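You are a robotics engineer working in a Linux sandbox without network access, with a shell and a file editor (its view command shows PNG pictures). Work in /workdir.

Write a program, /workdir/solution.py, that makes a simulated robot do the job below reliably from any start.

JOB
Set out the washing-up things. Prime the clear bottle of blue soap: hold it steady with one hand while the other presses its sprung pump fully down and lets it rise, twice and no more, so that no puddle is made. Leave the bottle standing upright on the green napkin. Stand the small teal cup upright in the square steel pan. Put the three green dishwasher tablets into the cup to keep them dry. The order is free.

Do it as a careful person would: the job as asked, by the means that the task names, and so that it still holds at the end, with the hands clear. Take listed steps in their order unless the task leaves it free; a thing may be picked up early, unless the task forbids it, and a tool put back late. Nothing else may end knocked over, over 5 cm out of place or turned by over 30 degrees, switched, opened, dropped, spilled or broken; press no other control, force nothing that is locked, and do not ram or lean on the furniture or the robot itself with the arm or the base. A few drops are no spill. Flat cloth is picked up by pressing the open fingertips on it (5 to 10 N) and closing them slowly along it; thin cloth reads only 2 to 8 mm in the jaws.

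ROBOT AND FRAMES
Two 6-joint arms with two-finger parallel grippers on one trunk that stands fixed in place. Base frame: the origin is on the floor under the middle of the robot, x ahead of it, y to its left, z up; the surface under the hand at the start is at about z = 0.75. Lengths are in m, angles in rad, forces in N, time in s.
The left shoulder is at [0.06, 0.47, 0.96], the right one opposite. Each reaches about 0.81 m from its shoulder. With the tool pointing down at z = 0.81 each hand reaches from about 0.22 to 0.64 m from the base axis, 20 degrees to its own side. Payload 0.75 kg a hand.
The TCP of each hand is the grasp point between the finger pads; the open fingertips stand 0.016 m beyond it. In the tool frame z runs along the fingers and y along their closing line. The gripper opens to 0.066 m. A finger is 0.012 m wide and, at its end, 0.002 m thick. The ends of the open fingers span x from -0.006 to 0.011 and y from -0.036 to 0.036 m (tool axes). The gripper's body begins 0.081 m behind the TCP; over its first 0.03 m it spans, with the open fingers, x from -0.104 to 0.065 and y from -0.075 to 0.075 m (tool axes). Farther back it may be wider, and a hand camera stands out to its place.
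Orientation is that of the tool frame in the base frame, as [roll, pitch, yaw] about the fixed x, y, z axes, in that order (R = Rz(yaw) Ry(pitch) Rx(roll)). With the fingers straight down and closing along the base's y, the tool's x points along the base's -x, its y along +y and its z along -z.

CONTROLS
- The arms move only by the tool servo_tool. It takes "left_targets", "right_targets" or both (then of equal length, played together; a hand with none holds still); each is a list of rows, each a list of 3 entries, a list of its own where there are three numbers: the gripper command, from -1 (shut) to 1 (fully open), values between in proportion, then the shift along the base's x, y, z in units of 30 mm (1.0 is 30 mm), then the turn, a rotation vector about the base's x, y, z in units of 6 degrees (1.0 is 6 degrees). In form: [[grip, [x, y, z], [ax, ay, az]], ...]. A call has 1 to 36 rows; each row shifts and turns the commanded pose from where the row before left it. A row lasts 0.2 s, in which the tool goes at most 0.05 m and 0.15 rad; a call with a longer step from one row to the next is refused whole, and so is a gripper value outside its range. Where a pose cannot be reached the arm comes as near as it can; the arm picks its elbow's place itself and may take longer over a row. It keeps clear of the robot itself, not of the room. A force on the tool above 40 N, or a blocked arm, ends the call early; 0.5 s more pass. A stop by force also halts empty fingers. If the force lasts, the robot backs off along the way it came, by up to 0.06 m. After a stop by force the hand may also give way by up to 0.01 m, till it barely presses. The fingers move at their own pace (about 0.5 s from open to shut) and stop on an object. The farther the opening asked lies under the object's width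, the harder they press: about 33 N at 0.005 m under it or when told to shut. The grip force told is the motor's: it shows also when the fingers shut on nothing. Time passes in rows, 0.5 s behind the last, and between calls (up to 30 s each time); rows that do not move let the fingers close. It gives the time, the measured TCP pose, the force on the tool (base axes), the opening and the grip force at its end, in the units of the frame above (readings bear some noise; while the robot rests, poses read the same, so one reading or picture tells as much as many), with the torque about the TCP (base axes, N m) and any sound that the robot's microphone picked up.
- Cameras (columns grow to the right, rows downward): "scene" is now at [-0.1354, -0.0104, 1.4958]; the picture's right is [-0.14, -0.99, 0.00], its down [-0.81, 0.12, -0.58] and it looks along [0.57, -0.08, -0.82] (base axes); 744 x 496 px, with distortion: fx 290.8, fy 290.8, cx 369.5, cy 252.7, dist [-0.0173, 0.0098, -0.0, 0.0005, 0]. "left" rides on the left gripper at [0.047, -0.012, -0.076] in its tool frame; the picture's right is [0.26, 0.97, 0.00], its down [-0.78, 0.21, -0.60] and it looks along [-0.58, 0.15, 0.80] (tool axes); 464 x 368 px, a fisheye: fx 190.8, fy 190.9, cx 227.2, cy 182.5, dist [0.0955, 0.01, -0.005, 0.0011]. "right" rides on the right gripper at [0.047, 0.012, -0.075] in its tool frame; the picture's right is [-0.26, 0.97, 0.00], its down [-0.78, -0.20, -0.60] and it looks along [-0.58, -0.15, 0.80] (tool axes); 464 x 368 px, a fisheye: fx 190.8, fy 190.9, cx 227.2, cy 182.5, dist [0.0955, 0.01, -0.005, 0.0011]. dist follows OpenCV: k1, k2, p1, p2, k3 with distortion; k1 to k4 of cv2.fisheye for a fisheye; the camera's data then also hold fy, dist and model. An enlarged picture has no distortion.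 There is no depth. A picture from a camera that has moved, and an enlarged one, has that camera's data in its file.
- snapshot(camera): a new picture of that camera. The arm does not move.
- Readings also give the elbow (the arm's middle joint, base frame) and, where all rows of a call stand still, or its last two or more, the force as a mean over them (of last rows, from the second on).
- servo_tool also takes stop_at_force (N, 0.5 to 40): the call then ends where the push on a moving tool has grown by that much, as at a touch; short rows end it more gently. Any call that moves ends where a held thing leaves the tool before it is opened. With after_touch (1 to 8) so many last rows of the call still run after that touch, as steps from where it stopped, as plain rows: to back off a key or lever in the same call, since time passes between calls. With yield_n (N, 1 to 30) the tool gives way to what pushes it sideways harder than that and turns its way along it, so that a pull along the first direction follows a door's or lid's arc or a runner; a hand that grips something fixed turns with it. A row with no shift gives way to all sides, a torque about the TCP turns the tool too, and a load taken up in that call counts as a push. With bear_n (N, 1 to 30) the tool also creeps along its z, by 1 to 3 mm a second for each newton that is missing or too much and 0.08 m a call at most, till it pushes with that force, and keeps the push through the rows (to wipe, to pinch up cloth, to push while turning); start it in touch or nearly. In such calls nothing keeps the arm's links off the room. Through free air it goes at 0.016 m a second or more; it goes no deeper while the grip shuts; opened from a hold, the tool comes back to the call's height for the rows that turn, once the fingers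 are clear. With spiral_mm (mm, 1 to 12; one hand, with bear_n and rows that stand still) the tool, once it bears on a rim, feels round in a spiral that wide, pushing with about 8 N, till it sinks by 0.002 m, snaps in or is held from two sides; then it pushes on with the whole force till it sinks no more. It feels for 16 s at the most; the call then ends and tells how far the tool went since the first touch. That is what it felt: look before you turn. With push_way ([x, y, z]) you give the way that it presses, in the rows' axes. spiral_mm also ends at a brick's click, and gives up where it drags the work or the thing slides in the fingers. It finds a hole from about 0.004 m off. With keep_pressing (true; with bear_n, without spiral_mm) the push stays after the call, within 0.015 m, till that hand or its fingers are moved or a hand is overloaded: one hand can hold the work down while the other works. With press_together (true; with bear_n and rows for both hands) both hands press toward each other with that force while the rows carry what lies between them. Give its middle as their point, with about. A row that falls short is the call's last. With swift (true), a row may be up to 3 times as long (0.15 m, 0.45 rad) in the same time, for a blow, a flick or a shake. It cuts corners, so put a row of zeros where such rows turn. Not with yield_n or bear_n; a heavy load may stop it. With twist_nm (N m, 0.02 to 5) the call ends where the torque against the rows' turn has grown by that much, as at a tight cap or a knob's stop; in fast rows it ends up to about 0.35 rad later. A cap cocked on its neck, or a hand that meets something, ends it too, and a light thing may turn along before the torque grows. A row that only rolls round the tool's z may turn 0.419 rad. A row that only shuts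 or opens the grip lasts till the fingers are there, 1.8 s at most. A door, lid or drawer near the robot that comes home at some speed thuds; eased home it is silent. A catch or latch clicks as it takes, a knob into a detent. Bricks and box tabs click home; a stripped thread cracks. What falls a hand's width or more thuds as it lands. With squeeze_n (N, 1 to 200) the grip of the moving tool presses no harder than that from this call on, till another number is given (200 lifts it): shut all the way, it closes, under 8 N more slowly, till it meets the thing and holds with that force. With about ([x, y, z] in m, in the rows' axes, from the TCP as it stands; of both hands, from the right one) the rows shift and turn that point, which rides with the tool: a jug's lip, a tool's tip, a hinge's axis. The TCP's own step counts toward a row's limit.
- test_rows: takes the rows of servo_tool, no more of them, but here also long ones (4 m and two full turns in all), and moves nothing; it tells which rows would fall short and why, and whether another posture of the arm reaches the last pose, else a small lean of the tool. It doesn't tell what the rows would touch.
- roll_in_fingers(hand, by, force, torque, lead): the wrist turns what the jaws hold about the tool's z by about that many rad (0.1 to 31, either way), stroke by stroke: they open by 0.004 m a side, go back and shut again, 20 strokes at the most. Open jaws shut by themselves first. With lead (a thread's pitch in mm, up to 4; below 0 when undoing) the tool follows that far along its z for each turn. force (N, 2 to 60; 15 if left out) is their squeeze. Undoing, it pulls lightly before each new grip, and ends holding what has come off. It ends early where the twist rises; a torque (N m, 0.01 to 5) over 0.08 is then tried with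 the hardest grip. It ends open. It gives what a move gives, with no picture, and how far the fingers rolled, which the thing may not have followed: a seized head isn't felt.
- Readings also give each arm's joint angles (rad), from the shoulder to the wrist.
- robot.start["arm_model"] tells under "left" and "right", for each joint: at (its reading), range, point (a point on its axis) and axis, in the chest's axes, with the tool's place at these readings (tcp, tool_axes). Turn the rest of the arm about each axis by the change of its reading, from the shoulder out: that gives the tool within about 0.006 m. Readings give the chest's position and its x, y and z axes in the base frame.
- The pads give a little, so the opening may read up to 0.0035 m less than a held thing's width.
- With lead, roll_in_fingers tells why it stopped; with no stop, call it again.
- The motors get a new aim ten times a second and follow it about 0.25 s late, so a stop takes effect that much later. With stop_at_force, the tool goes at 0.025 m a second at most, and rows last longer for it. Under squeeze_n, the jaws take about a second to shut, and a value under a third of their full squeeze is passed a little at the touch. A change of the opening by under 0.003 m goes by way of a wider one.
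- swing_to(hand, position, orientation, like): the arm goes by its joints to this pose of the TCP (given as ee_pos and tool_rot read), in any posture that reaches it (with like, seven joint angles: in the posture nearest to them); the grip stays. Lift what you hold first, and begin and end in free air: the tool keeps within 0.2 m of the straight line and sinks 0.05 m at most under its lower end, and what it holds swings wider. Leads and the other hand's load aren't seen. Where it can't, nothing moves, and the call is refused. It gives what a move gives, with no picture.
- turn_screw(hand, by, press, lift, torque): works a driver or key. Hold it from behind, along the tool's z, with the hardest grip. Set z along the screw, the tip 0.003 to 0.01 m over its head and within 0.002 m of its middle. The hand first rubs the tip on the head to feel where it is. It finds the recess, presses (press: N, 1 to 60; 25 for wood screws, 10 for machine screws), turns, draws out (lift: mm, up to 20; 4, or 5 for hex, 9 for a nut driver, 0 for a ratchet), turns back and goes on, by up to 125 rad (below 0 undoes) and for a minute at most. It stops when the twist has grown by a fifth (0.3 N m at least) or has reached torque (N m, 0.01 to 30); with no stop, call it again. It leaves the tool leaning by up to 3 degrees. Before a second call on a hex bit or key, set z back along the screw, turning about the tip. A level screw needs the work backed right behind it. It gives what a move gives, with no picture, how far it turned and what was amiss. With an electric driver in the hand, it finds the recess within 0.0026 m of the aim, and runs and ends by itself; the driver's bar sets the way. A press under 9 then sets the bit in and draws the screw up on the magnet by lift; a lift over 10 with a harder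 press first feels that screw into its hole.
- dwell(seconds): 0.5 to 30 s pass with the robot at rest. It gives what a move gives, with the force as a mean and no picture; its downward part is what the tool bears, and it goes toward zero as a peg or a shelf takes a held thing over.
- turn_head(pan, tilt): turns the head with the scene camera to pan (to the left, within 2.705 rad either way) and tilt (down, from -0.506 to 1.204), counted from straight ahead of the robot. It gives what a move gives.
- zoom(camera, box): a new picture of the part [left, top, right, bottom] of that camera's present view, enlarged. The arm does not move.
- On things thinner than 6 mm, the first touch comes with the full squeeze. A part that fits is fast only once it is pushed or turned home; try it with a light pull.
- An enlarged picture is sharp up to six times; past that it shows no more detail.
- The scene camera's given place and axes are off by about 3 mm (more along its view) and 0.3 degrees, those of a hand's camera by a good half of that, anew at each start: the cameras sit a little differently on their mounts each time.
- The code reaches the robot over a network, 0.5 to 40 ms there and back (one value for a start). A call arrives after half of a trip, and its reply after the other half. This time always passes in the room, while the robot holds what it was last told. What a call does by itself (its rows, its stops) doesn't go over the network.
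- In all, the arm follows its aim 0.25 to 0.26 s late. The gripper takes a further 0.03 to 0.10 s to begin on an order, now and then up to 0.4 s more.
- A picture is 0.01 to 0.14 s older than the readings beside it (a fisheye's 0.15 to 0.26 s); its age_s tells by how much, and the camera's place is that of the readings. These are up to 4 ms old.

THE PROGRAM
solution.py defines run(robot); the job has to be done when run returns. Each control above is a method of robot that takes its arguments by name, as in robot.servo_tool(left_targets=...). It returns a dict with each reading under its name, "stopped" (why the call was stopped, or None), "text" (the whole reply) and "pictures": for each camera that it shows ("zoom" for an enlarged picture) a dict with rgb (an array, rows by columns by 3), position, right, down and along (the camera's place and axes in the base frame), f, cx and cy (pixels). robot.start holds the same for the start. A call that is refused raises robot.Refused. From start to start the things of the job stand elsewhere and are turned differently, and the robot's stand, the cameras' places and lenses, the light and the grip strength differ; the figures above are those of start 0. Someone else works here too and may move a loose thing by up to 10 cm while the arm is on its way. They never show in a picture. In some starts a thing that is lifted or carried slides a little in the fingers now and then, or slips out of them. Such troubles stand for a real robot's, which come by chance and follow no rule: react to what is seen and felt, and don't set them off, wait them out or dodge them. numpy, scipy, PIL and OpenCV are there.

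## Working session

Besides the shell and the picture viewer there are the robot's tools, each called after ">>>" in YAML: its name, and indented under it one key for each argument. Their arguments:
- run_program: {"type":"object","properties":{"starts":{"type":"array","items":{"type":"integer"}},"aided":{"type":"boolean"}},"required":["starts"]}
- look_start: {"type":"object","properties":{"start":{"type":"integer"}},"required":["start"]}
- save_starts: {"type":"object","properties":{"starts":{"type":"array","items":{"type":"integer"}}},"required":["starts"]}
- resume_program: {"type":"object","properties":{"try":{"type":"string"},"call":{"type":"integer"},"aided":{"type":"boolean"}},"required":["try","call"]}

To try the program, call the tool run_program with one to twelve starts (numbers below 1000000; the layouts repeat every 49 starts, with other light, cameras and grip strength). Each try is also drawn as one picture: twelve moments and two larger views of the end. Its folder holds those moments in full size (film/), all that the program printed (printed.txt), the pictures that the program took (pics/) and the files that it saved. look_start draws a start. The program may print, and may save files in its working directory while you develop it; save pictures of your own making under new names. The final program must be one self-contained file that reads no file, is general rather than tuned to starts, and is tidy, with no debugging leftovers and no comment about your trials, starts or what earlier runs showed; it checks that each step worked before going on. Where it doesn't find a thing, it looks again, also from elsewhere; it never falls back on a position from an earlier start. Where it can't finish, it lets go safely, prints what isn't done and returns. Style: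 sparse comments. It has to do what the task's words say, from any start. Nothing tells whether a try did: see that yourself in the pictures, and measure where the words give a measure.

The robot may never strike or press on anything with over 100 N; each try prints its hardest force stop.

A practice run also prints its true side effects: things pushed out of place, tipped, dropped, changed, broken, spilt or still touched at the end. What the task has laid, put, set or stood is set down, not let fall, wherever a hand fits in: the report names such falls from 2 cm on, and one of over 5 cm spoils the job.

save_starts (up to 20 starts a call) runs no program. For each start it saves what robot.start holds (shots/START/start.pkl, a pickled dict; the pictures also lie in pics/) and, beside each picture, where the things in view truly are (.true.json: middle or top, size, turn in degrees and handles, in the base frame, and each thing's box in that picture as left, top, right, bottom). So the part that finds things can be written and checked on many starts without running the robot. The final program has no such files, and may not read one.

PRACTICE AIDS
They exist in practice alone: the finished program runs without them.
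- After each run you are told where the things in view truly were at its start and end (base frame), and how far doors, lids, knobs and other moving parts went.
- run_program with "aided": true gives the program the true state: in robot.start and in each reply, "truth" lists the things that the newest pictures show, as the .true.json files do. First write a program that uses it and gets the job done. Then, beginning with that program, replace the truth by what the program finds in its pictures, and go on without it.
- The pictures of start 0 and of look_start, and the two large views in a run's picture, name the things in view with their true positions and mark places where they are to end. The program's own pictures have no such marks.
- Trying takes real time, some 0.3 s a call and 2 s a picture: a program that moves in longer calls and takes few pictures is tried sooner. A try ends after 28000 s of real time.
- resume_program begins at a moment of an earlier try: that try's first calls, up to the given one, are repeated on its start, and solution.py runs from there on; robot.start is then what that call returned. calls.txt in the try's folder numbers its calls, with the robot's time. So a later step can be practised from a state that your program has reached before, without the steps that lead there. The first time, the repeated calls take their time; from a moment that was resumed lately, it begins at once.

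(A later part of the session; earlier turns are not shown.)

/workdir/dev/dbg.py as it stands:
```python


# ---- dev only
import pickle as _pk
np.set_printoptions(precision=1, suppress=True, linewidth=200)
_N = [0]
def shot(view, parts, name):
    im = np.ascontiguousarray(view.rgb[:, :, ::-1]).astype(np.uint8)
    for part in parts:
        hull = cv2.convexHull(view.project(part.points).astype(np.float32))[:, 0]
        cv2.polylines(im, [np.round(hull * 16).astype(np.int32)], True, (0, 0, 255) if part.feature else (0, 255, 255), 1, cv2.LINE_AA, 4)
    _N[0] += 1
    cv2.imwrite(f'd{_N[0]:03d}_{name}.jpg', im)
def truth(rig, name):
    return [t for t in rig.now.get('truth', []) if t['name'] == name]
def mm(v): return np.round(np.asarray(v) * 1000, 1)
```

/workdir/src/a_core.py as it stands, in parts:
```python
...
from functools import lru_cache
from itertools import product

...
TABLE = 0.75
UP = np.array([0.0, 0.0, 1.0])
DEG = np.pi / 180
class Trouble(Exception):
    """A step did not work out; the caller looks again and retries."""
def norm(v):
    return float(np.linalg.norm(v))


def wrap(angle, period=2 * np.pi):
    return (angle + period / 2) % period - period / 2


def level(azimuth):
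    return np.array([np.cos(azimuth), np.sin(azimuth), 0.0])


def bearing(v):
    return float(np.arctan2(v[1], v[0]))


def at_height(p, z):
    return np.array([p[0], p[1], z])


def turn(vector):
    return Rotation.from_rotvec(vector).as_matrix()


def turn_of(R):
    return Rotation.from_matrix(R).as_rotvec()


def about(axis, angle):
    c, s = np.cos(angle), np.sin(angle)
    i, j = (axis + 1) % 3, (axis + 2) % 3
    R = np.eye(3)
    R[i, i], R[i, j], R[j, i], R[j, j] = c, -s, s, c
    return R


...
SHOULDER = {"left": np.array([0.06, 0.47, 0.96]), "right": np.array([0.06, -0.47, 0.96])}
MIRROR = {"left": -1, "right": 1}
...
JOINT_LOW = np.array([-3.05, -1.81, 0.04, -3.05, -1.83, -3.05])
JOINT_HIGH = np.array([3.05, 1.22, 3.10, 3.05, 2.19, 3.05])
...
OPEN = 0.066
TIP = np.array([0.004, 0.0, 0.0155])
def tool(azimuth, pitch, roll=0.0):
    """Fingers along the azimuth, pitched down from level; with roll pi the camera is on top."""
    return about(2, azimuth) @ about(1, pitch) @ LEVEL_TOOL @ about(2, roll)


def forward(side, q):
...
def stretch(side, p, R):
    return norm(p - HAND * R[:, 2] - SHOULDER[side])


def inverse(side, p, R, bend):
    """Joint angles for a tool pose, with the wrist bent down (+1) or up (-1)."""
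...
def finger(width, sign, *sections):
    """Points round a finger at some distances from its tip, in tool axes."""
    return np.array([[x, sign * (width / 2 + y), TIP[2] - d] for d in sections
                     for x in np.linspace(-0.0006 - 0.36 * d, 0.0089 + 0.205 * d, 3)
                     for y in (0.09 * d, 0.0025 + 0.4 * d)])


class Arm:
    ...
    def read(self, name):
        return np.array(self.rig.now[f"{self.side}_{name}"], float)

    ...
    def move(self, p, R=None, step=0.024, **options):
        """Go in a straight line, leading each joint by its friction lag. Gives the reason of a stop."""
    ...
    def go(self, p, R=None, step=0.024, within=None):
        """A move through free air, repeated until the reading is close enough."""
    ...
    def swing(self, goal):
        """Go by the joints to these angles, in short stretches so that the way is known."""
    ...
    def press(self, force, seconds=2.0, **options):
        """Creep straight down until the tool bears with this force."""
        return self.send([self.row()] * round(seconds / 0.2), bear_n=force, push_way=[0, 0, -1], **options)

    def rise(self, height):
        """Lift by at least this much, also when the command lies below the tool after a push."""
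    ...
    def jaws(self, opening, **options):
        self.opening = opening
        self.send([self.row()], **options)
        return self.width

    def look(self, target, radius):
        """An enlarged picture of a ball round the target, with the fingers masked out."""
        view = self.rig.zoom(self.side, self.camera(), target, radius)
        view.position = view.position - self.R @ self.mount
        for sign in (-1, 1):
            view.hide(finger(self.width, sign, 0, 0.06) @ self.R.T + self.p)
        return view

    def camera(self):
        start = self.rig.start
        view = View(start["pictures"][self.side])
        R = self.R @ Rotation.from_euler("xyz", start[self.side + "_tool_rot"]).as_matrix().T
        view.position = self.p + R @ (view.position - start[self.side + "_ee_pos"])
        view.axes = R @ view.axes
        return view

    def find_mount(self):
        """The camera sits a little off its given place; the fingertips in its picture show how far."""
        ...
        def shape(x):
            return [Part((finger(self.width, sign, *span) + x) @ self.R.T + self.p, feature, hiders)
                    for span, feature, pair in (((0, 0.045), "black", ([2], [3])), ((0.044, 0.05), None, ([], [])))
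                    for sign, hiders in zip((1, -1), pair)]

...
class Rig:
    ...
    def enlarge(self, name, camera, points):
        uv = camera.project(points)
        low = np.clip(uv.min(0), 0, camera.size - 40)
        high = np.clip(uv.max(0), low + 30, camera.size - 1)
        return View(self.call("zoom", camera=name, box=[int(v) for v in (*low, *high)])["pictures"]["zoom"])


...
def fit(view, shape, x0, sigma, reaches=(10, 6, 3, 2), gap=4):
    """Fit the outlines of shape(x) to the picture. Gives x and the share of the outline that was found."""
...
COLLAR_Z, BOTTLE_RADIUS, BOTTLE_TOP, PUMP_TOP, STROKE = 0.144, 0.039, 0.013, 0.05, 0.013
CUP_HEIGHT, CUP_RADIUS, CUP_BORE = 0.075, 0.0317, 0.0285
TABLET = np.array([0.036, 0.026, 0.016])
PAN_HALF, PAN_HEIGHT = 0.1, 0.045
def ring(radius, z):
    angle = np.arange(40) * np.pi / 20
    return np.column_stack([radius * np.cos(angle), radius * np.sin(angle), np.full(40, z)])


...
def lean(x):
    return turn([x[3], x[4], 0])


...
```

```bash
cd /workdir; cat > src/b_plan.py <<'EOF'


# ---------------------------------------------------------------- planning

def block(low, high):
    axes = [np.linspace(a, b, int((b - a) / 0.02) + 2) for a, b in zip(low, high)]
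    return np.stack(np.meshgrid(*axes), -1).reshape(-1, 3)


HAND_BODY = np.vstack([block([-0.022, -0.075, -0.111], [0.022, 0.075, -0.081]),
                       block([-0.104, -0.025, -0.111], [-0.03, 0.025, -0.081]),
                       block([-0.125, -0.035, -0.2], [0.035, 0.035, -0.125]),
                       block([0.03, -0.027, -0.095], [0.065, 0.027, -0.06])])


@lru_cache(maxsize=None)
def fingers(width):
    return np.vstack([finger(width, sign, *np.arange(0, 0.09, 0.007)) for sign in (1, -1)])


def hand(p, R, width=OPEN):
    return np.vstack([fingers(round(width, 3)), HAND_BODY]) @ R.T + p


def posture(side, p, R):
    """How hard a pose is to hold, and the easiest joint angles for it; None when out of reach."""
    reach, options = stretch(side, p, R), []
    for bend in (1, -1) if reach < 0.592 else ():
        q = inverse(side, p, R, bend)
        margin = min(*(q - JOINT_LOW), *(JOINT_HIGH - q), abs(q[4]) - 0.25)
        if margin > 0.02:
            cramp = 3 * max(0, 0.5 - margin) + 30 * max(0, 0.12 - margin)
            options.append((max(0, reach - 0.55) / 0.03 + cramp + 0.05 * norm(q[3:]), q))
    return min(options, key=lambda option: option[0], default=None)


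def outward(side, p):
    return bearing(p[:3] - SHOULDER[side])


def within_reach(side, p, R):
    while stretch(side, p, R) > 0.596 and norm((p - SHOULDER[side])[:2]) > 0.3:
        p = p - 0.002 * level(outward(side, p))
    return p, R


def post_gap(points, centre, radius, top):
    return np.maximum(np.hypot(*(points[:, :2] - centre[:2]).T) - radius, points[:, 2] - top)


def nozzle_gap(points, bottle, down=0.0):
    x, y, z = ((points - bottle[:3]) @ about(2, bottle[5])).T
    return np.sqrt((x - np.clip(x, 0.02, 0.058)) ** 2 + y ** 2 + (z - np.clip(z, 0.038 - down, 0.038)) ** 2) - 0.0055


class Layout:
    """Poses of the things, None for one that is not in sight, and the best place on the napkin."""

    def __init__(self):
        self.bottle = self.cup = self.pan = self.napkin = None
        self.tablets = []
        self.bottle_placed = False

    def clearance(self, points, skip=None):
        """The least distance from the points to the robot's own deck and to all things but one."""
        gaps = [np.maximum(points[:, 0] - 0.15, points[:, 2] - 0.835)]
        if self.bottle is not None and self.bottle is not skip:
            gaps += [post_gap(points, self.bottle, BOTTLE_RADIUS, self.bottle[2] + BOTTLE_TOP),
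                     post_gap(points, self.bottle, 0.021, self.bottle[2] + PUMP_TOP), nozzle_gap(points, self.bottle)]
        if self.cup is not None and self.cup is not skip:
            gaps.append(post_gap(points, self.cup, CUP_RADIUS, self.cup[2]))
        if self.pan is not None:
            inside = np.abs((points - self.pan[:3]) @ about(2, self.pan[5]))[:, :2].max(1)
            gaps.append(np.maximum(np.abs(inside - PAN_HALF + 0.005) - 0.005, points[:, 2] - self.pan[2]))
        for tablet in self.tablets:
            if tablet is not skip:
                local = (points - tablet[:3]) @ about(2, tablet[5])
                gaps.append(np.maximum((np.abs(local[:, :2]) - TABLET[:2] / 2).max(1), local[:, 2]))
        return min(gap.min() for gap in gaps)

    def room(self, p, R, width, skip=None):
        """Clearance of a hand; only its fingers may come near the table."""
        return min(self.clearance(hand(p, R, width), skip), (HAND_BODY @ R[2]).min() + p[2] - TABLE - 0.006)

    def passable(self, side, stops, width, skip):
        """Whether a hand can go straight from pose to pose, within its joints' ranges and clear of things."""
        start = posture(side, *stops[0])
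        if start is None:
            return False
        q = start[1]
        for (p0, R0), (p1, R1) in zip(stops, stops[1:]):
            spin = turn_of(R1 @ R0.T)
            count = int(max(norm(p1 - p0) / 0.025, norm(spin) / 0.15)) + 1
            for t in np.arange(1, count + 1) / count:
                p, R = p0 + t * (p1 - p0), turn(t * spin) @ R0
                q, before = inverse(side, p, R, np.sign(q[4])), q
                if (stretch(side, p, R) > 0.597 or np.abs(q - before).max() > 0.7 or abs(q[4]) < 0.2
                        or (q < JOINT_LOW).any() or (q > JOINT_HIGH).any() or self.room(p, R, width, skip) < 0.002):
                    return False
        return True

    def in_pan(self, p):
        return self.pan is not None and np.abs((p[:3] - self.pan[:3]) @ about(2, self.pan[5]))[:2].max() < PAN_HALF

    def free_spots(self, thing, radius, near):
        """Places on the table between the arms with so much room round them, the nearest first."""
        spots = [np.array([x, y, TABLE]) for x in np.arange(0.24, 0.5, 0.03) for y in np.arange(-0.1, 0.3, 0.03)]
        spots = [p for p in spots if not self.in_pan(p) and self.clearance(p[None], thing) > radius]
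        return sorted(spots, key=lambda p: norm(p[:2] - near))


def from_above(*heights):
    return tuple(height * UP for height in heights)


class Grip(namedtuple("Grip", "side R offset width way")):
    """A hand's attitude and opening, its fingertips' offset from a thing, and the stages of its way there."""

    def pose(self, thing, shift=0.0):
        return thing[:3] + lean(thing) @ (self.offset + shift - self.R @ TIP), lean(thing) @ self.R

    def stage(self, thing, shift):
        return within_reach(self.side, *self.pose(thing, shift))

    def turned(self, angle):
        return self._replace(R=about(2, angle) @ self.R, offset=about(2, angle) @ self.offset)

    def cost(self, layout, thing, margin, skip=None):
        """Strain and tightness of this grip, infinite if it cannot be had."""
        p, R = self.pose(thing)
        strain = posture(self.side, p, R)
        room = layout.room(p, R, self.width, thing if skip is None else skip) if strain else -1
        return strain[0] + 100 * max(0, 0.02 - room) if room > margin else np.inf

    def approachable(self, layout, thing):
        stops = [self.pose(thing)] + [self.stage(thing, shift) for shift in self.way[::-1]]
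        return layout.passable(self.side, stops, self.width, thing)


def ranked(options):
    """The options whose first entry, the cost, is finite, cheapest first."""
    return sorted((option for option in options if np.isfinite(option[0])), key=lambda option: option[0])


def workable(layout, thing, options):
    return (grip for _, grip in ranked(options) if grip.approachable(layout, thing))


def plan_priming(layout):
    """One hand's open fingers bear on the bottle's shoulder, clear of the nozzle; the other's shut tips press."""
    bottle, pairs = layout.bottle, []
    for holder, presser in (("right", "left"), ("left", "right")):
        pushes = []
        for aside, pitch in product(range(-45, 46, 15), (35, 45, 55, 65)):
            R = tool(outward(presser, bottle) + aside * DEG, pitch * DEG)
            push = Grip(presser, R, (PUMP_TOP - 0.004) * UP, 0.0, from_above(0.074, 0.034, 0.016))
            p, R = push.pose(bottle)
            cost = push.cost(layout, bottle, 0.012) + (abs(aside) + 2 * abs(pitch - 55)) * DEG
            if np.isfinite(cost) and nozzle_gap(HAND_BODY @ R.T + p, bottle).min() > 0.012 \
                    and push.approachable(layout, bottle):
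                points = hand(p, R, 0.0)
                pushes.append((cost, push, points[points[:, 2] > bottle[2] + 0.065]))
        for aside in range(-65, 66, 5):
            azimuth = outward(holder, bottle) + aside * DEG
            back = -level(azimuth)
            hold = Grip(holder, tool(azimuth, 27 * DEG, np.pi), (BOTTLE_TOP + 0.006) * UP + 0.008 * back, 0.06,
                        (0.07 * back + 0.045 * UP, 0.014 * back + 0.016 * UP, 0.006 * UP))
            p, R = hold.pose(bottle)
            gap = min(nozzle_gap(hand(p + shift, R, hold.width), bottle, STROKE).min()
                      for shift in (0.006 * back, -0.008 * back, hold.way[1], hold.way[2]))
            cost = hold.cost(layout, bottle, 0.012) + abs(abs(aside) - 25) * DEG + 300 * max(0, 0.012 - gap)
            if gap > 0.004 and np.isfinite(cost) and hold.approachable(layout, bottle):
                body = cKDTree(hand(p, R, hold.width))
                for push_cost, push, points in pushes:
                    apart = body.query(points)[0].min()
                    if apart > 0.028:
                        pairs.append((cost + push_cost + 100 * max(0, 0.05 - apart), hold, push))
    return ranked(pairs)[0][1:] if pairs else None


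def bottle_grips(layout, side):
    """The fingers take the pump's head from two sides, with their tips down on the shoulder."""
    bottle, options = layout.bottle, []
    for angle, tip in product(range(0, 360, 10), range(-50, 41, 10)):
        azimuth, pitch = bottle[5] + angle * DEG, (90 + tip) * DEG
        height = BOTTLE_TOP + 0.002 + 0.005 * abs(np.cos(pitch))
        grip = Grip(side, tool(azimuth, pitch), height * UP + (0.033 - height) / np.tan(pitch) * level(azimuth),
                    0.06, from_above(0.085, 0.045, 0.008))
        cost = grip.cost(layout, bottle, 0.012)
        if np.isfinite(cost):
            p, R = grip.pose(bottle)
            gap = min(nozzle_gap(hand(p + shift, R, width), bottle).min()
                      for width, shift in ((0.038, 0), (0.05, 0), (0.06, 0), (0.06, 0.012 * UP), (0.06, 0.024 * UP)))
            if gap > 0.004 and layout.clearance(HAND_BODY @ R.T + p) > 0.01:
                options.append((cost + 300 * max(0, 0.012 - gap) + 1.5 * abs(tip + 10) * DEG, grip))
    return workable(layout, bottle, options)


def tablet_grips(layout, tablet):
    """Costs and grips for a tablet, also ones that take it a little askew."""
    options = []
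    for side, quarter, askew, tip, gap in product(("left", "right"), range(4), (0, 10, -10, 20, -20),
                                                  range(-40, 41, 10), (0.018, 0.012)):
        R = tool(tablet[5] + (90 * quarter + askew) * DEG, (90 + tip) * DEG)
        width = TABLET[1 - quarter % 2] + gap + 0.004 * bool(askew)
        grip = Grip(side, R, -0.007 * UP, width, from_above(0.085, 0.04, 0.02))
        cost = grip.cost(layout, tablet, 0.004) + 0.04 * abs(tip) + 0.15 * abs(askew) + (gap < 0.015)
        options.append((cost + 10 * (side == "right" or quarter % 2), grip))
    return options


def drop_grips(layout, depth):
    """The left hand's fingertips, with a tablet between them, this deep in the cup."""
    grips = (Grip("left", tool(angle * DEG, (90 + tip) * DEG), -depth * UP, TABLET[1],
                  from_above(depth + 0.06, depth + 0.025)) for angle, tip in product(range(0, 360, 20), (0, -10, -20)))
    return workable(layout, layout.cup, [(grip.cost(layout, layout.cup, 0.012) + 5 * norm(grip.R[:2, 2]), grip)
                                         for grip in grips])


def cup_grips(layout):
    """One finger inside the cup and one outside."""
    options = []
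    for angle, tip, inner in product(range(0, 360, 20), (0, 10, -10, 20, -20, 30), (1, -1)):
        offset = inner * (CUP_RADIUS - 0.002) * level((angle + 90) * DEG) - 0.014 * UP
        grip = Grip("left", tool(angle * DEG, (90 + tip) * DEG), offset, 0.02, from_above(0.08, 0.04, 0.022))
        options.append((grip.cost(layout, layout.cup, 0.01) + 0.05 * abs(tip), grip))
    return workable(layout, layout.cup, options)


def room_round(layout, p):
    """How far round a point, at its height, there is nothing but the bottle."""
    for radius in np.arange(0.03, 0.065, 0.002):
        if layout.clearance(ring(radius, 0) + p, layout.bottle) < 0.001:
            return radius
    return 0.065


def bottle_way(layout, goal):
    """The bottle's shortest low way to the goal: how high to lift it, and the places to pass."""
    start, goal = at_height(layout.bottle, TABLE), at_height(goal, TABLE)
    sideways = level(bearing(goal - start) + np.pi / 2)
    vias = [[]] + [[start + t * (goal - start) + aside * sideways]
                   for aside in (0.03, -0.03, 0.06, -0.06, 0.1, -0.1) for t in (0.5, 0.25, 0.0, -0.15)]
    for lift in (0.02, 0.035):
        low = (lift - 0.014) * UP
        need = min(BOTTLE_RADIUS + 0.02, room_round(layout, start + low) - 0.002)
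        for via in vias:
            stops = [start, *via, goal]
            if all(room_round(layout, p + low) > need for a, b in zip(stops, stops[1:]) for p in np.linspace(a, b, 20)):
                return lift, via
    return CUP_HEIGHT + 0.02, []


Carry = namedtuple("Carry", "grip goal angle lift via")


def carry_stops(carry):
    """The hand's poses on the way, the last one over the goal."""
    places = [at_height(p, carry.goal[2]) for p in carry.via] + [carry.goal]
    return [carry.grip.turned(carry.angle * (i + 1) / len(places)).pose(pose(p), carry.lift * UP)
            for i, p in enumerate(places)]


def plan_carry(layout, thing, grips, goals, way):
    """The first grip that can take the thing to one of the goals, which come in order of preference."""
    ways = [way(goal) for goal in goals]
    for grip in islice(grips, 25):
        options = [(grip.turned(angle).cost(layout, pose(goal), 0.012, thing) + 0.5 * abs(angle) + 0.5 * rank,
                    Carry(grip, goal, angle, *ways[rank]))
                   for (rank, goal), angle in product(enumerate(goals), np.radians(range(-120, 121, 15)))]
        for _, carry in ranked(options)[:12]:
            stops = [grip.pose(thing), grip.pose(thing, carry.lift * UP), *carry_stops(carry)]
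            if layout.passable(grip.side, stops, grip.width, thing):
                return carry
    return None
EOF
sed -i 's/from itertools import product/from itertools import islice, product/' src/a_core.py
cat > src/d_job.py <<'EOF'


# ---------------------------------------------------------------- the job

Kind = namedtuple("Kind", "name shape radius sigma widths")
BOTTLE = Kind("the bottle", bottle_shape, 0.07, [0.01, 0.01, 0.01, 0.07, 0.07, 1e-4], (0.033, 0.046))
CUP = Kind("the cup", cup_shape, 0.055, [0.01, 0.01, 0.01, 0.02, 0.02, 1e-4], (0.0004, 0.008))
TAB = Kind("a tablet", tablet_shape, 0.028, [0.01, 0.01, 0.01, 0.005, 0.005, 0.2], (0.012, 0.042))

REST = {side: inverse(side, np.array([0.28, -0.4 * s, 1.1]), tool(0.3 * s, np.pi / 2), 1) for side, s in MIRROR.items()}
SHOULDER_JOINT = np.eye(6)[1]


class Job:
    def __init__(self, robot):
        self.rig = Rig(robot)
        self.arms = {"left": self.rig.left, "right": self.rig.right}
        self.layout = Layout()
        self.presses = self.stowed = 0

    def travel(self, arm, goal):
        """Swing to these joint angles, with the arm raised on the way if it would pass close to something."""
        def room(*stops):
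            poses = [forward(arm.side, q) for a, b in zip(stops, stops[1:]) for q in np.linspace(a, b, 16)]
            return min(min(self.layout.room(p, R, OPEN), p[2] - TABLE - 0.02) for p, R in poses)

        start = arm.q
        need = min(0.06, room(start, start), room(goal, goal)) - 0.006
        ways = [(start, start - first * SHOULDER_JOINT, goal - last * SHOULDER_JOINT, goal)
                for first, last in ((0, 0), (0, 0.25), (0.25, 0), (0.25, 0.25), (0, 0.5), (0.5, 0), (0.5, 0.5))]
        way = next((way for way in ways if room(*way) > need), ways[-1])
        for before, q in zip(way, way[1:]):
            if norm(q - before) > 0.1:
                arm.swing(q)

    def rest(self):
        for side, arm in self.arms.items():
            self.travel(arm, REST[side])

    def spot(self, arm, thing, kind, reach):
        view = arm.look(thing[:3], kind.radius + reach)
        seen, quality = locate(view, kind.shape, thing, kind.sigma, reach)
        if quality < 0.5:
            raise Trouble(f"{kind.name} is not where it was")
        return seen

    def home_in(self, grip, thing, kind):
        """Approach in stages, each corrected by the hand's camera. Gives the thing's pose as the arm reads it."""
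        arm = self.arms[grip.side]
        bend = np.sign(posture(grip.side, *grip.pose(thing))[1][4])
        self.travel(arm, inverse(grip.side, *grip.stage(thing, grip.way[0] + 0.015 * UP), bend))
        for shift, reach, tolerance in zip(grip.way, (0.03, 0.012, 0.008), (0.015, 0.005, 0.003)):
            for _ in range(3):
                arm.go(*grip.stage(thing, shift), step=0.015, within=0.002)
                thing, before = self.spot(arm, thing, kind, reach), thing
                if norm(thing[:3] - before[:3]) < tolerance:
                    break
        return thing

    def holds(self, arm, kind):
        return kind.widths[0] < arm.width < kind.widths[1]

    def take(self, grip, thing, kind, lift):
        arm = self.arms[grip.side]
        arm.jaws(grip.width)
        if kind is TAB:
            seen = self.home_in(grip, thing, kind)
            grip = grip.turned(wrap(seen[5] - thing[5], np.pi))
        else:
            seen = self.home_in(grip, thing, kind)
        arm.move(*grip.pose(seen), step=0.008)
        arm.jaws(0.0)
        if self.holds(arm, kind):
            arm.rise(0.008)
            arm.go(*grip.stage(seen, lift * UP), step=0.012, within=0.003)
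        if not self.holds(arm, kind):
            raise Trouble(f"{kind.name} is not in the fingers")
        return arm, seen

    def carry(self, thing, kind, plan):
        arm, seen = self.take(plan.grip, thing, kind, plan.lift)
        tilt = lean(seen)
        for p, R in carry_stops(plan):
            arm.go(p, tilt @ R, step=0.015, within=0.003)
            if not self.holds(arm, kind):
                raise Trouble(f"{kind.name} slipped")
        arm.press(3, 1.0)
        arm.jaws(plan.grip.width)
        arm.rise(0.06)

    def pump_depth(self, holder, bottle):
        view = holder.look(bottle[:3], 0.08)
        fits = [fit(view, bottle_shape, [*bottle[:6], down], [0.005, 0.005, 0.005, 0.03, 0.03, 1e-4, 0.01], (14, 8, 4, 2))
                for down in (0, STROKE / 2, STROKE)]
        seen, quality = max(fits, key=lambda result: result[1])
        if quality < 0.5:
            raise Trouble("the pump is not in sight")
        return seen

    def prime(self, hold, push):
        holder, presser = self.arms[hold.side], self.arms[push.side]
        holder.jaws(hold.width)
        presser.jaws(0.0)
        held = self.home_in(hold, self.layout.bottle, BOTTLE)
        holder.move(*hold.pose(held, -0.001 * UP), step=0.008)
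        holder.press(15, keep_pressing=True)
        held = self.pump_depth(holder, held)
        bottle = self.home_in(push, self.layout.bottle, BOTTLE)
        while self.presses < 2:
            presser.move(*push.pose(bottle, 0.008 * UP), step=0.008)
            presser.press(15, keep_pressing=True)
            held = self.pump_depth(holder, held)
            self.presses += 1
            presser.rise(STROKE + 0.012)
            held = self.pump_depth(holder, held)
            if self.presses < 2:
                bottle = self.spot(presser, bottle, BOTTLE, 0.008)
        presser.rise(0.05)
        self.travel(presser, REST[push.side])
        holder.rise(0.008)
        for shift in hold.way[1::-1]:
            holder.go(*hold.stage(held, shift), step=0.015)

    def stow(self, tablet, grip):
        arm, _ = self.take(grip, tablet, TAB, 0.06)
        self.layout.tablets = [other for other in self.layout.tablets if other is not tablet]
        drop = next(drop_grips(self.layout, (0.02, 0.016, 0.008)[min(self.stowed, 2)]))
        cup = self.home_in(drop, self.layout.cup, CUP)
        arm.move(*drop.pose(cup), step=0.008)
        arm.jaws(arm.width + 0.008)
        self.stowed += 1
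        arm.rise(0.06)

    def run(self):
        self.rest()
        for arm in self.arms.values():
            arm.find_mount()
        for _ in range(12):
            layout = self.layout = survey(self.rig)
            if self.presses < 2:
                self.prime(*plan_priming(layout))
            elif not layout.bottle_placed:
                goal = at_height(layout.napkin, TABLE + 0.003 + COLLAR_Z)
                self.carry(layout.bottle, BOTTLE, plan_carry(layout, layout.bottle, bottle_grips(layout, "right"), [goal],
                                                             lambda goal: bottle_way(layout, goal)))
            elif layout.tablets:
                options = ranked((cost, tablet, grip) for tablet in layout.tablets for cost, grip in tablet_grips(layout, tablet))
                _, tablet, grip = next(o for o in options if o[2].approachable(layout, o[1]))
                self.stow(tablet, grip)
            elif not layout.in_pan(layout.cup):
                inward = -level(outward("left", layout.pan))
                goals = [at_height(layout.pan[:3] + k * inward, TABLE + 0.004 + CUP_HEIGHT) for k in (0, 0.015, 0.03, 0.045)]
                self.carry(layout.cup, CUP, plan_carry(layout, layout.cup, cup_grips(layout), goals, lambda goal: (0.062, [])))
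            else:
                return
            self.rest()


def run(robot):
    Job(robot).run()
EOF
cat > dev/truth_survey.py <<'EOF'


# ---- dev only: survey from the truth
def from_truth(items):
    L = Layout()
    for t in items:
        n = t['name']
        if n == 'hand soap bottle': L.bottle = pose(at_height(t['centre'], t['foot_top_z'][0] + COLLAR_Z), t['yaw'] * DEG - np.pi / 2)
        if n == 'brush cup': L.cup = pose(at_height(t['centre'], t['foot_top_z'][1]))
        if n == 'cake pan': L.pan = pose(at_height(t['centre'], TABLE + PAN_HEIGHT), t['yaw'] * DEG)
        if n == 'green napkin': L.napkin = at_height(t['centre'], TABLE)
        if n == 'dishwasher tablet': L.tablets.append(pose(at_height(t['centre'], t['foot_top_z'][1]), t['yaw'] * DEG))
    if L.cup is not None: L.tablets = [t for t in L.tablets if norm(t[:2] - L.cup[:2]) > 0.03]
    L.bottle_placed = L.bottle is not None and norm(L.bottle[:2] - L.napkin[:2]) < 0.07
    return L
AREA = np.array([[x, y, TABLE] for x in (0.19, 0.8) for y in (-0.45, 0.45)])
def survey(rig):
    view = rig.enlarge('scene', rig.scene, AREA)
    _N[0] += 1
    _pk.dump((rig.now['pictures']['zoom'], rig.now['truth']), open(f's{_N[0]:03d}.pkl', 'wb'))
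    return from_truth(rig.now['truth'])
EOF
cat > dev/trace.py <<'EOF'


# ---- dev only: trace
_locate, _fit = locate, fit
_RIG = []
def locate(view, shape, x0, sigma, reach, *a):
    x, q = _locate(view, shape, x0, sigma, reach, *a)
    print(f'  d{_N[0] + 1:03d} see', shape.__name__[:3], 'jump', mm(x[:3] - x0[:3]), 'lean/yaw', np.round((x[3:6] - np.r_[0, 0, x0[5]]) / DEG, 1), 'q %.2f' % q)
    shot(view, shape(x), shape.__name__[:3])
    return x, q
def _tr():
    out = []
    for t in _RIG[0].now.get('truth', []):
        if t['name'] in ('hand soap bottle', 'brush cup', 'dishwasher tablet'):
            out.append(t['name'].split()[-1][:3] + ' %.0f %.0f %.0f t%s' % (t['centre'][0] * 1e3, t['centre'][1] * 1e3, t['foot_top_z'][0] * 1e3, t.get('tilt')))
        if t['name'] == 'hand soap pump': out.append('pump %.1f' % (t['now'] * 1e3))
    return '; '.join(out)
def _wrap(cls, name, after):
    f = getattr(cls, name)
    def g(self, *a, **k):
        t0 = _RIG[0].now['time'] if _RIG else 0
        r = f(self, *a, **k)
        after(self, r, a, k, t0)
        return r
    setattr(cls, name, g)
_wrap(Rig, '__init__', lambda s, r, a, k, t0: _RIG.append(s))
for _n in ('press', 'rise', 'jaws'):
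    _wrap(Arm, _n, lambda s, r, a, k, t0, _n=_n: print(f' {s.side[0]} {_n}{np.round(a, 3).tolist()} p', mm(s.p), 'w', mm(s.width), 'F', s.read('force'), 'dt %.1f' % (s.rig.now['time'] - t0), r if isinstance(r, str) else '', '|', _tr()))
_wrap(Arm, 'swing', lambda s, r, a, k, t0: print(f' {s.side[0]} swing off', mm(s.p - forward(s.side, a[0])[0]), 'dt %.1f' % (s.rig.now['time'] - t0)))
def _pd(s, r, a, k, t0):
    print('  pump depth', mm(r[6]), 'tips', mm((a[0].p + a[0].R @ TIP - r[:3]) @ lean(r) @ about(2, bearing(a[0].R[:, 2]))), 'Fh', a[0].read('force'), _tr())
_wrap(Job, 'pump_depth', _pd)
for _n in ('prime', 'carry', 'stow'):
    def _before(name):
        f = getattr(Job, name)
        def g(self, *a, **k):
            print(name.upper(), 't=%.0f' % self.rig.now['time']); return f(self, *a, **k)
        setattr(Job, name, g)
    _before(_n)
EOF
cat src/a_core.py src/b_plan.py dev/dbg.py dev/truth_survey.py src/d_job.py dev/trace.py > solution.py; python -c "exec(open('solution.py').read()); print(REST)"
```

```text
{'left': array([ 0.3, -0.4,  1.8, -0. ,  1.7,  0. ]), 'right': array([ 0.3, -0.4,  1.8, -0. ,  1.7,  0. ])}
```

>>> run_program:
  starts: [0]
  aided: true

```text
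start 0: the program crashed; ended at 184 s after 210 calls; force stops 0; side effects: spilled 3 ml or g; picture: runs/018_start0/film.png
truly, at the start (base frame, m): hand soap bottle middle [0.389, -0.027, 0.828], turned 178.0 degrees; hand soap pump middle [0.389, -0.023, 0.928], slid to -0.0 (shut 0.0, open 0.013); green napkin middle [0.52, -0.26, 0.75], its own corners [[0.647, -0.091, 0.75], [0.35, -0.133, 0.75], [0.392, -0.43, 0.75], [0.689, -0.388, 0.75]], 100% lying open; brush cup middle [0.4, 0.25, 0.788], turned 180.0 degrees; cakepan top [0.55, 0.14, 0.754], turned 180.0 degrees; dishwasher tablet middle [0.396, 0.129, 0.758], turned -81.0 degrees; dishwasher tablet middle [0.312, 0.131, 0.758], turned -93.0 degrees; dishwasher tablet middle [0.299, 0.016, 0.758], turned -5.0 degrees; cake pan middle [0.55, 0.14, 0.772], turned 180.0 degrees; bunch of keys middle [0.4, -0.28, 0.754], turned -150.0 degrees
truly, at the end (base frame, m): hand soap bottle middle [0.523, -0.249, 0.829], turned 177.0 degrees; hand soap pump middle [0.523, -0.245, 0.929], slid to -0.0 (shut 0.0, open 0.013); green napkin middle [0.519, -0.26, 0.75], its own corners [[0.647, -0.091, 0.75], [0.35, -0.133, 0.75], [0.392, -0.43, 0.75], [0.689, -0.388, 0.75]], 100% lying open; brush cup middle [0.396, 0.251, 0.788], turned 178.0 degrees; cakepan top [0.55, 0.14, 0.754], turned 180.0 degrees; dishwasher tablet middle [0.395, 0.253, 0.778], turned -37.0 degrees; dishwasher tablet middle [0.396, 0.251, 0.762], turned -36.0 degrees; dishwasher tablet middle [0.396, 0.251, 0.794], turned -53.0 degrees; bunch of keys middle [0.4, -0.28, 0.754], turned -150.0 degrees
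truly, parts that move: hand soap pump slides from 0 (shut) to 13 (open) mm: -0 at the start, -0 to 13 on the way, -0 at the end
0.4 -2.2  1.3] lean/yaw [-1.1 -0.6  0. ] q 0.68
 l jaws[0.033] p [395.9 247.1 831. ] w 32.9 F [ 1.8 -1.   5. ] dt 0.9  | bot 523 -249 750 t0; pump -0.0; cup 396 251 750 t0; tab 393 252 770 t0; tab 396 251 754 t0; tab 299 16 750 t0
 l rise[0.06] p [392.2 249.8 895.5] w 32.9 F [ 0.4  1.2 -8.9] dt 2.3  | bot 523 -249 750 t0; pump -0.0; cup 396 251 750 t0; tab 393 252 770 t0; tab 396 251 754 t0; tab 299 16 750 t0
 l swing off [ 3.6 -2.4 -4.6] dt 1.4
STOW t=159
 l jaws[0.044] p [ 283.   398.4 1095. ] w 43.8 F [ 9.1 -3.4  3.3] dt 1.0  | bot 523 -249 750 t0; pump -0.0; cup 396 251 750 t0; tab 393 252 770 t0; tab 396 251 754 t0; tab 299 16 750 t0
 l swing off [-2.   5.2 -7.1] dt 1.9
  d035 see tab jump [-2.9 -7.1 -2.8] lean/yaw [0.  0.  1.5] q 1.00
  d036 see tab jump [-0.5  1.9  0. ] lean/yaw [0.  0.1 0.3] q 0.95
  d037 see tab jump [ 1.1  1.8 -0.6] lean/yaw [0.1 0.2 0.1] q 0.92
 l jaws[0.0] p [302.8  14.7 770.6] w 24.9 F [ 3.6 -5.2  5.7] dt 1.0  | bot 523 -249 750 t0; pump -0.0; cup 396 251 750 t0; tab 393 252 770 t0; tab 396 251 754 t0; tab 299 18 750 t0
 l rise[0.008] p [298.8  21.9 780.8] w 24.9 F [ 5.3 -8.6 -8.2] dt 3.4  | bot 523 -249 750 t0; pump -0.0; cup 396 251 750 t0; tab 393 252 770 t0; tab 396 251 754 t0; tab 295 26 760 t2
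 l swing off [  1.5  -1.5 -12.9] dt 1.6
 l swing off [-0.8  0.5 -1.2] dt 1.0
  d038 see cup jump [-1.5 -3.6  1.2] lean/yaw [-0.5 -0.6  0. ] q 0.69
  d039 see cup jump [-1.4  1.  -1.7] lean/yaw [-1.3 -0.5 -0. ] q 0.82
 l jaws[0.033] p [395.9 248.  830.6] w 32.9 F [ 2.3 -1.8  3.8] dt 0.9  | bot 523 -249 750 t0; pump -0.0; cup 396 251 750 t0; tab 395 253 770 t0; tab 396 251 754 t0; tab 396 251 786 t0
 l rise[0.06] p [393.1 249.4 894.4] w 32.9 F [ 0.   0.1 -8.2] dt 2.3  | bot 523 -249 750 t0; pump -0.0; cup 396 251 750 t0; tab 395 253 770 t0; tab 396 251 754 t0; tab 396 251 786 t0
 l swing off [ 3.8 -1.9 -4.6] dt 1.4
Traceback (most recent call last):
  File "solution.py", line 989, in run
    Job(robot).run()
    ~~~~~~~~~~~~~~^^
  File "solution.py", line 980, in run
    inward = -level(outward("left", layout.pan))
                    ~~~~~~~^^^^^^^^^^^^^^^^^^^^
  File "solution.py", line 555, in outward
    return bearing(p[:3] - SHOULDER[side])
                   ~^^^^
TypeError: 'NoneType' object is not subscriptable
```

```bash
cd /workdir; cut -c1-170 runs/018_start0/printed.txt | head -90
```

```text
 l swing off [ 2.7 -1.9 -4.3] dt 1.4
 r swing off [ 3.1  1.5 -4.1] dt 2.0
PRIME t=3
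 r jaws[0.06] p [ 282.9 -399.5 1095.3] w 60.0 F [11.8  5.   9.5] dt 1.7  | bot 389 -27 750 t0; pump -0.0; cup 400 250 750 t0; tab 396 129 750 t0; tab 312 131 750 t0; tab 
 l jaws[0.0] p [ 282.1  398.9 1095.6] w 0.0 F [5.2 0.3 0.7] dt 1.1  | bot 389 -27 750 t0; pump -0.0; cup 400 250 750 t0; tab 396 129 750 t0; tab 312 131 750 t0; tab 299 1
 r swing off [ 0.5 -0.8 -0.7] dt 3.1
  d002 see bot jump [ 0.1 -3.7 -5.4] lean/yaw [-1.1  0.7 -0. ] q 0.83
  d003 see bot jump [-1.   0.8  2.9] lean/yaw [-1.3  0.6 -0. ] q 0.82
  d004 see bot jump [ 0.1  0.7 -0.4] lean/yaw [-1.2  0.8  0. ] q 0.81
 r press[15] p [391.1 -45.2 912.3] w 60.0 F [-7.  -5.6 19.2] dt 2.5  | bot 389 -27 750 t0; pump -0.0; cup 400 250 750 t0; tab 396 129 750 t0; tab 312 131 750 t0; tab 299 
  pump depth -1.6 tips [-0.7 -3.5 18.7] Fh [-7.  -5.6 19.2] bot 389 -27 750 t0; pump -0.0; cup 400 250 750 t0; tab 396 129 750 t0; tab 312 131 750 t0; tab 299 16 750 t0
 l swing off [ -0.4   3.6 -10.4] dt 2.0
  d005 see bot jump [-1.5 -4.8  5.2] lean/yaw [-1.6  0.3 -0. ] q 0.92
  d006 see bot jump [ 3.5  4.1 -1.9] lean/yaw [-1.5  0.2  0. ] q 0.85
  d007 see bot jump [-5.8 -3.1 -0. ] lean/yaw [-2.   0.8 -0. ] q 0.86
  d008 see bot jump [3.6 2.2 1.5] lean/yaw [-1.9  0.4  0. ] q 0.85
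  d009 see bot jump [ 1.5 -0.6  0.3] lean/yaw [-1.7  0.3 -0. ] q 0.87
 l press[15] p [389.6 -23.9 952.4] w 0.0 F [ 3.1 -2.4 18.3] dt 2.5  | bot 389 -27 750 t0; pump 13.0; cup 400 250 750 t0; tab 396 129 750 t0; tab 312 131 750 t0; tab 299 1
  pump depth 12.2 tips [ 1.1 -3.8 18.9] Fh [-4.4 -3.5 20.6] bot 389 -27 750 t0; pump 13.0; cup 400 250 750 t0; tab 396 129 750 t0; tab 312 131 750 t0; tab 299 16 750 t0
 l rise[0.025] p [386.8 -21.3 977. ] w 0.0 F [ 0.4 -0.2 -5.9] dt 3.9  | bot 389 -27 750 t0; pump -0.0; cup 400 250 750 t0; tab 396 129 750 t0; tab 312 131 750 t0; tab 299
  pump depth -1.6 tips [ 1.1 -4.7 18.9] Fh [-3.3 -2.7 20. ] bot 389 -27 750 t0; pump -0.0; cup 400 250 750 t0; tab 396 129 750 t0; tab 312 131 750 t0; tab 299 16 750 t0
  d010 see bot jump [-2.3  0.2 -1.7] lean/yaw [-1.7  0.5 -0. ] q 0.85
 l press[15] p [387.  -22.9 952.2] w 0.0 F [ 4.3 -5.3 16.2] dt 2.6  | bot 389 -27 750 t0; pump 13.0; cup 400 250 750 t0; tab 396 129 750 t0; tab 312 131 750 t0; tab 299 1
  pump depth 12.2 tips [ 1.6 -4.3 18.7] Fh [-2.9 -3.  21.4] bot 389 -27 750 t0; pump 13.0; cup 400 250 750 t0; tab 396 129 750 t0; tab 312 131 750 t0; tab 299 16 750 t0
 l rise[0.025] p [383.9 -19.2 976.1] w 0.0 F [-1.   0.1 -9.3] dt 3.6  | bot 389 -27 750 t0; pump -0.0; cup 400 250 750 t0; tab 396 129 750 t0; tab 312 131 750 t0; tab 299
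  pump depth -1.7 tips [ 1.7 -4.7 18.8] Fh [-4.4 -2.6 21.4] bot 389 -27 750 t0; pump -0.0; cup 400 250 750 t0; tab 396 129 750 t0; tab 312 131 750 t0; tab 299 16 750 t0
 l rise[0.05] p [ 386.5  -22.8 1030.5] w 0.0 F [-0.2  0.6 -8.5] dt 1.4  | bot 389 -27 750 t0; pump -0.0; cup 400 250 750 t0; tab 396 129 750 t0; tab 312 131 750 t0; tab 2
 l swing off [ 3.5 -3.1 -4.4] dt 1.7
 r rise[0.008] p [384.1 -51.  924.1] w 60.0 F [-1.5 -1.2 -9.7] dt 6.7  | bot 389 -27 750 t0; pump -0.0; cup 400 250 750 t0; tab 396 129 750 t0; tab 312 131 750 t0; tab 29
 r swing off [  1.6   2.3 -10.2] dt 3.1
CARRY t=61
 r jaws[0.06] p [ 281.5 -398.3 1090.1] w 60.0 F [  1.6   1.6 -10.1] dt 0.9  | bot 389 -27 750 t0; pump -0.0; cup 400 250 750 t0; tab 396 129 750 t0; tab 312 131 750 t0; t
 r swing off [ 0.4 -3.7 -7.3] dt 2.1
  d012 see bot jump [1.  2.8 1.9] lean/yaw [ 0.6 -1.  -0. ] q 0.95
  d013 see bot jump [-0.5 -1.2 -2.3] lean/yaw [ 0.3 -0.9 -0. ] q 0.93
  d014 see bot jump [-2.9  1.9  1.5] lean/yaw [ 0.8 -0.9 -0. ] q 0.81
  d015 see bot jump [ 2.8 -1.9  2. ] lean/yaw [ 0.5 -1.3 -0. ] q 0.80
  d016 see bot jump [-0.3  0.1 -1.8] lean/yaw [ 0.7 -0.9  0. ] q 0.81
 r jaws[0.0] p [391.2 -23.9 926.8] w 37.6 F [6.8 9.5 7.3] dt 1.0  | bot 391 -28 750 t1; pump 0.1; cup 400 250 750 t0; tab 396 129 750 t0; tab 312 131 750 t0; tab 299 16 7
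 r rise[0.008] p [389.1 -27.  936.5] w 37.6 F [-13.1 -17.  -10.3] dt 2.2  | bot 388 -31 759 t2; pump -0.0; cup 400 250 750 t0; tab 396 129 750 t0; tab 312 131 750 t0; tab
 r press[3.0, 1.0] p [ 525.4 -255.3  941.2] w 37.6 F [3.6 1.4 4.3] dt 1.6  | bot 525 -254 764 t2; pump -0.0; cup 400 250 750 t0; tab 396 129 750 t0; tab 312 131 750 t0; t
 r jaws[0.06] p [ 525.1 -254.9  941.1] w 59.5 F [-5.4 -1.4 -2.8] dt 1.7  | bot 523 -249 750 t0; pump -0.0; cup 400 250 750 t0; tab 396 129 750 t0; tab 312 131 750 t0; tab
 r rise[0.06] p [ 526.2 -254.1 1005.9] w 59.5 F [-9.4 -4.  -9.3] dt 2.3  | bot 523 -249 750 t0; pump -0.0; cup 400 250 750 t0; tab 396 129 750 t0; tab 312 131 750 t0; tab
 r swing off [ 4.6  2.8 -4. ] dt 1.7
STOW t=93
 l jaws[0.044] p [ 280.8  399.5 1095.9] w 44.2 F [ 5.8 -0.7  2.2] dt 1.7  | bot 523 -249 750 t0; pump -0.0; cup 400 250 750 t0; tab 396 129 750 t0; tab 312 131 750 t0; ta
 l swing off [-2.2  5.  -4.6] dt 1.7
  d018 see tab jump [ 1.3 -6.4  7.8] lean/yaw [-0.  0.  2.] q 0.96
  d019 see tab jump [-0.3  1.9 -3.9] lean/yaw [-0.   0.   0.2] q 0.74
  d020 see tab jump [-2.1 -0.2 -1.2] lean/yaw [-0.  -0.  -0.3] q 0.97
 l jaws[0.0] p [308.4 122.6 776.8] w 24.8 F [-2.6  4.1  5.2] dt 0.9  | bot 523 -249 750 t0; pump -0.0; cup 400 250 750 t0; tab 396 129 750 t0; tab 311 131 750 t0; tab 299
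 l rise[0.008] p [303.2 129.6 788.9] w 24.8 F [ 0.1  0.3 -8.3] dt 3.4  | bot 523 -249 750 t0; pump -0.0; cup 400 250 750 t0; tab 396 129 750 t0; tab 305 139 761 t3; tab 2
 l swing off [  1.2  -2.6 -14.3] dt 1.2
 l swing off [-1.3  0.6 -1.9] dt 1.0
  d021 see cup jump [ 1.  -5.1  9.5] lean/yaw [-0.6 -0.7 -0. ] q 0.75
  d022 see cup jump [-6.7  3.6 -7.2] lean/yaw [-0.8 -0.  -0. ] q 0.84
  d023 see cup jump [ 4.3 -2.4  2.7] lean/yaw [-1.5 -0.4 -0. ] q 0.90
  d024 see cup jump [-1.1  2.3 -0.7] lean/yaw [-1.3 -0.2  0. ] q 0.83
 l jaws[0.033] p [399.3 247.8 825.1] w 32.9 F [ 2.5 -0.7  5.6] dt 1.0  | bot 523 -249 750 t0; pump -0.0; cup 400 250 750 t0; tab 396 129 750 t0; tab 399 249 754 t0; tab 2
 l rise[0.06] p [395.5 250.  888.8] w 32.9 F [-0.4 -0.2 -8.4] dt 2.2  | bot 523 -249 750 t0; pump -0.0; cup 396 251 750 t0; tab 396 129 750 t0; tab 396 251 754 t0; tab 29
 l swing off [ 3.8 -2.3 -4.7] dt 1.5
STOW t=127
 l jaws[0.044] p [ 283.4  399.1 1095.4] w 43.8 F [ 8.4 -2.4  3.6] dt 1.4  | bot 523 -249 750 t0; pump -0.0; cup 396 251 750 t0; tab 396 129 750 t0; tab 396 251 754 t0; ta
 l swing off [-2.9  5.1 -5.7] dt 1.8
  d026 see tab jump [-5.1 -0.4  0.1] lean/yaw [-0.   0.   1.9] q 0.96
  d027 see tab jump [ 3.8 -3.3  2.9] lean/yaw [-0.  -0.  -0.1] q 0.74
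  d028 see tab jump [2.2 1.  0.1] lean/yaw [-0.  -0.   0.5] q 0.79
  d029 see tab jump [-2.6  2.8 -4. ] lean/yaw [ 0.  -0.   0.1] q 0.96
  d030 see tab jump [-0.7 -3.1  2.4] lean/yaw [ 0.  -0.   0.2] q 0.96
  d031 see tab jump [ 0.3 -0.6  0.8] lean/yaw [ 0.1 -0.  -0.5] q 0.97
 l jaws[0.0] p [396.8 119.4 778.1] w 24.8 F [-1.5  0.6  5.2] dt 0.9  | bot 523 -249 750 t0; pump -0.0; cup 396 251 750 t0; tab 397 128 750 t0; tab 396 251 754 t0; tab 299
 l rise[0.008] p [392.7 124.7 789.6] w 24.8 F [ 0.7 -1.3 -7.6] dt 3.4  | bot 523 -249 750 t0; pump -0.0; cup 396 251 750 t0; tab 393 134 761 t2; tab 396 251 754 t0; tab 2
 l swing off [  1.8  -2.2 -12.9] dt 1.4
 l swing off [-1.1  0.6 -1.5] dt 1.0
  d032 see cup jump [-2.4 -2.6  7.7] lean/yaw [-0.3 -0.5  0. ] q 0.75
  d033 see cup jump [ 0.4 -2.2  1.3] lean/yaw [-1.1 -0.6  0. ] q 0.68
 l jaws[0.033] p [395.9 247.1 831. ] w 32.9 F [ 1.8 -1.   5. ] dt 0.9  | bot 523 -249 750 t0; pump -0.0; cup 396 251 750 t0; tab 393 252 770 t0; tab 396 251 754 t0; tab 2
 l rise[0.06] p [392.2 249.8 895.5] w 32.9 F [ 0.4  1.2 -8.9] dt 2.3  | bot 523 -249 750 t0; pump -0.0; cup 396 251 750 t0; tab 393 252 770 t0; tab 396 251 754 t0; tab 29
 l swing off [ 3.6 -2.4 -4.6] dt 1.4
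STOW t=159
 l jaws[0.044] p [ 283.   398.4 1095. ] w 43.8 F [ 9.1 -3.4  3.3] dt 1.0  | bot 523 -249 750 t0; pump -0.0; cup 396 251 750 t0; tab 393 252 770 t0; tab 396 251 754 t0; ta
 l swing off [-2.   5.2 -7.1] dt 1.9
  d035 see tab jump [-2.9 -7.1 -2.8] lean/yaw [0.  0.  1.5] q 1.00
  d036 see tab jump [-0.5  1.9  0. ] lean/yaw [0.  0.1 0.3] q 0.95
  d037 see tab jump [ 1.1  1.8 -0.6] lean/yaw [0.1 0.2 0.1] q 0.92
 l jaws[0.0] p [302.8  14.7 770.6] w 24.9 F [ 3.6 -5.2  5.7] dt 1.0  | bot 523 -249 750 t0; pump -0.0; cup 396 251 750 t0; tab 393 252 770 t0; tab 396 251 754 t0; tab 299
 l rise[0.008] p [298.8  21.9 780.8] w 24.9 F [ 5.3 -8.6 -8.2] dt 3.4  | bot 523 -249 750 t0; pump -0.0; cup 396 251 750 t0; tab 393 252 770 t0; tab 396 251 754 t0; tab 2
 l swing off [  1.5  -1.5 -12.9] dt 1.6
 l swing off [-0.8  0.5 -1.2] dt 1.0
  d038 see cup jump [-1.5 -3.6  1.2] lean/yaw [-0.5 -0.6  0. ] q 0.69
```

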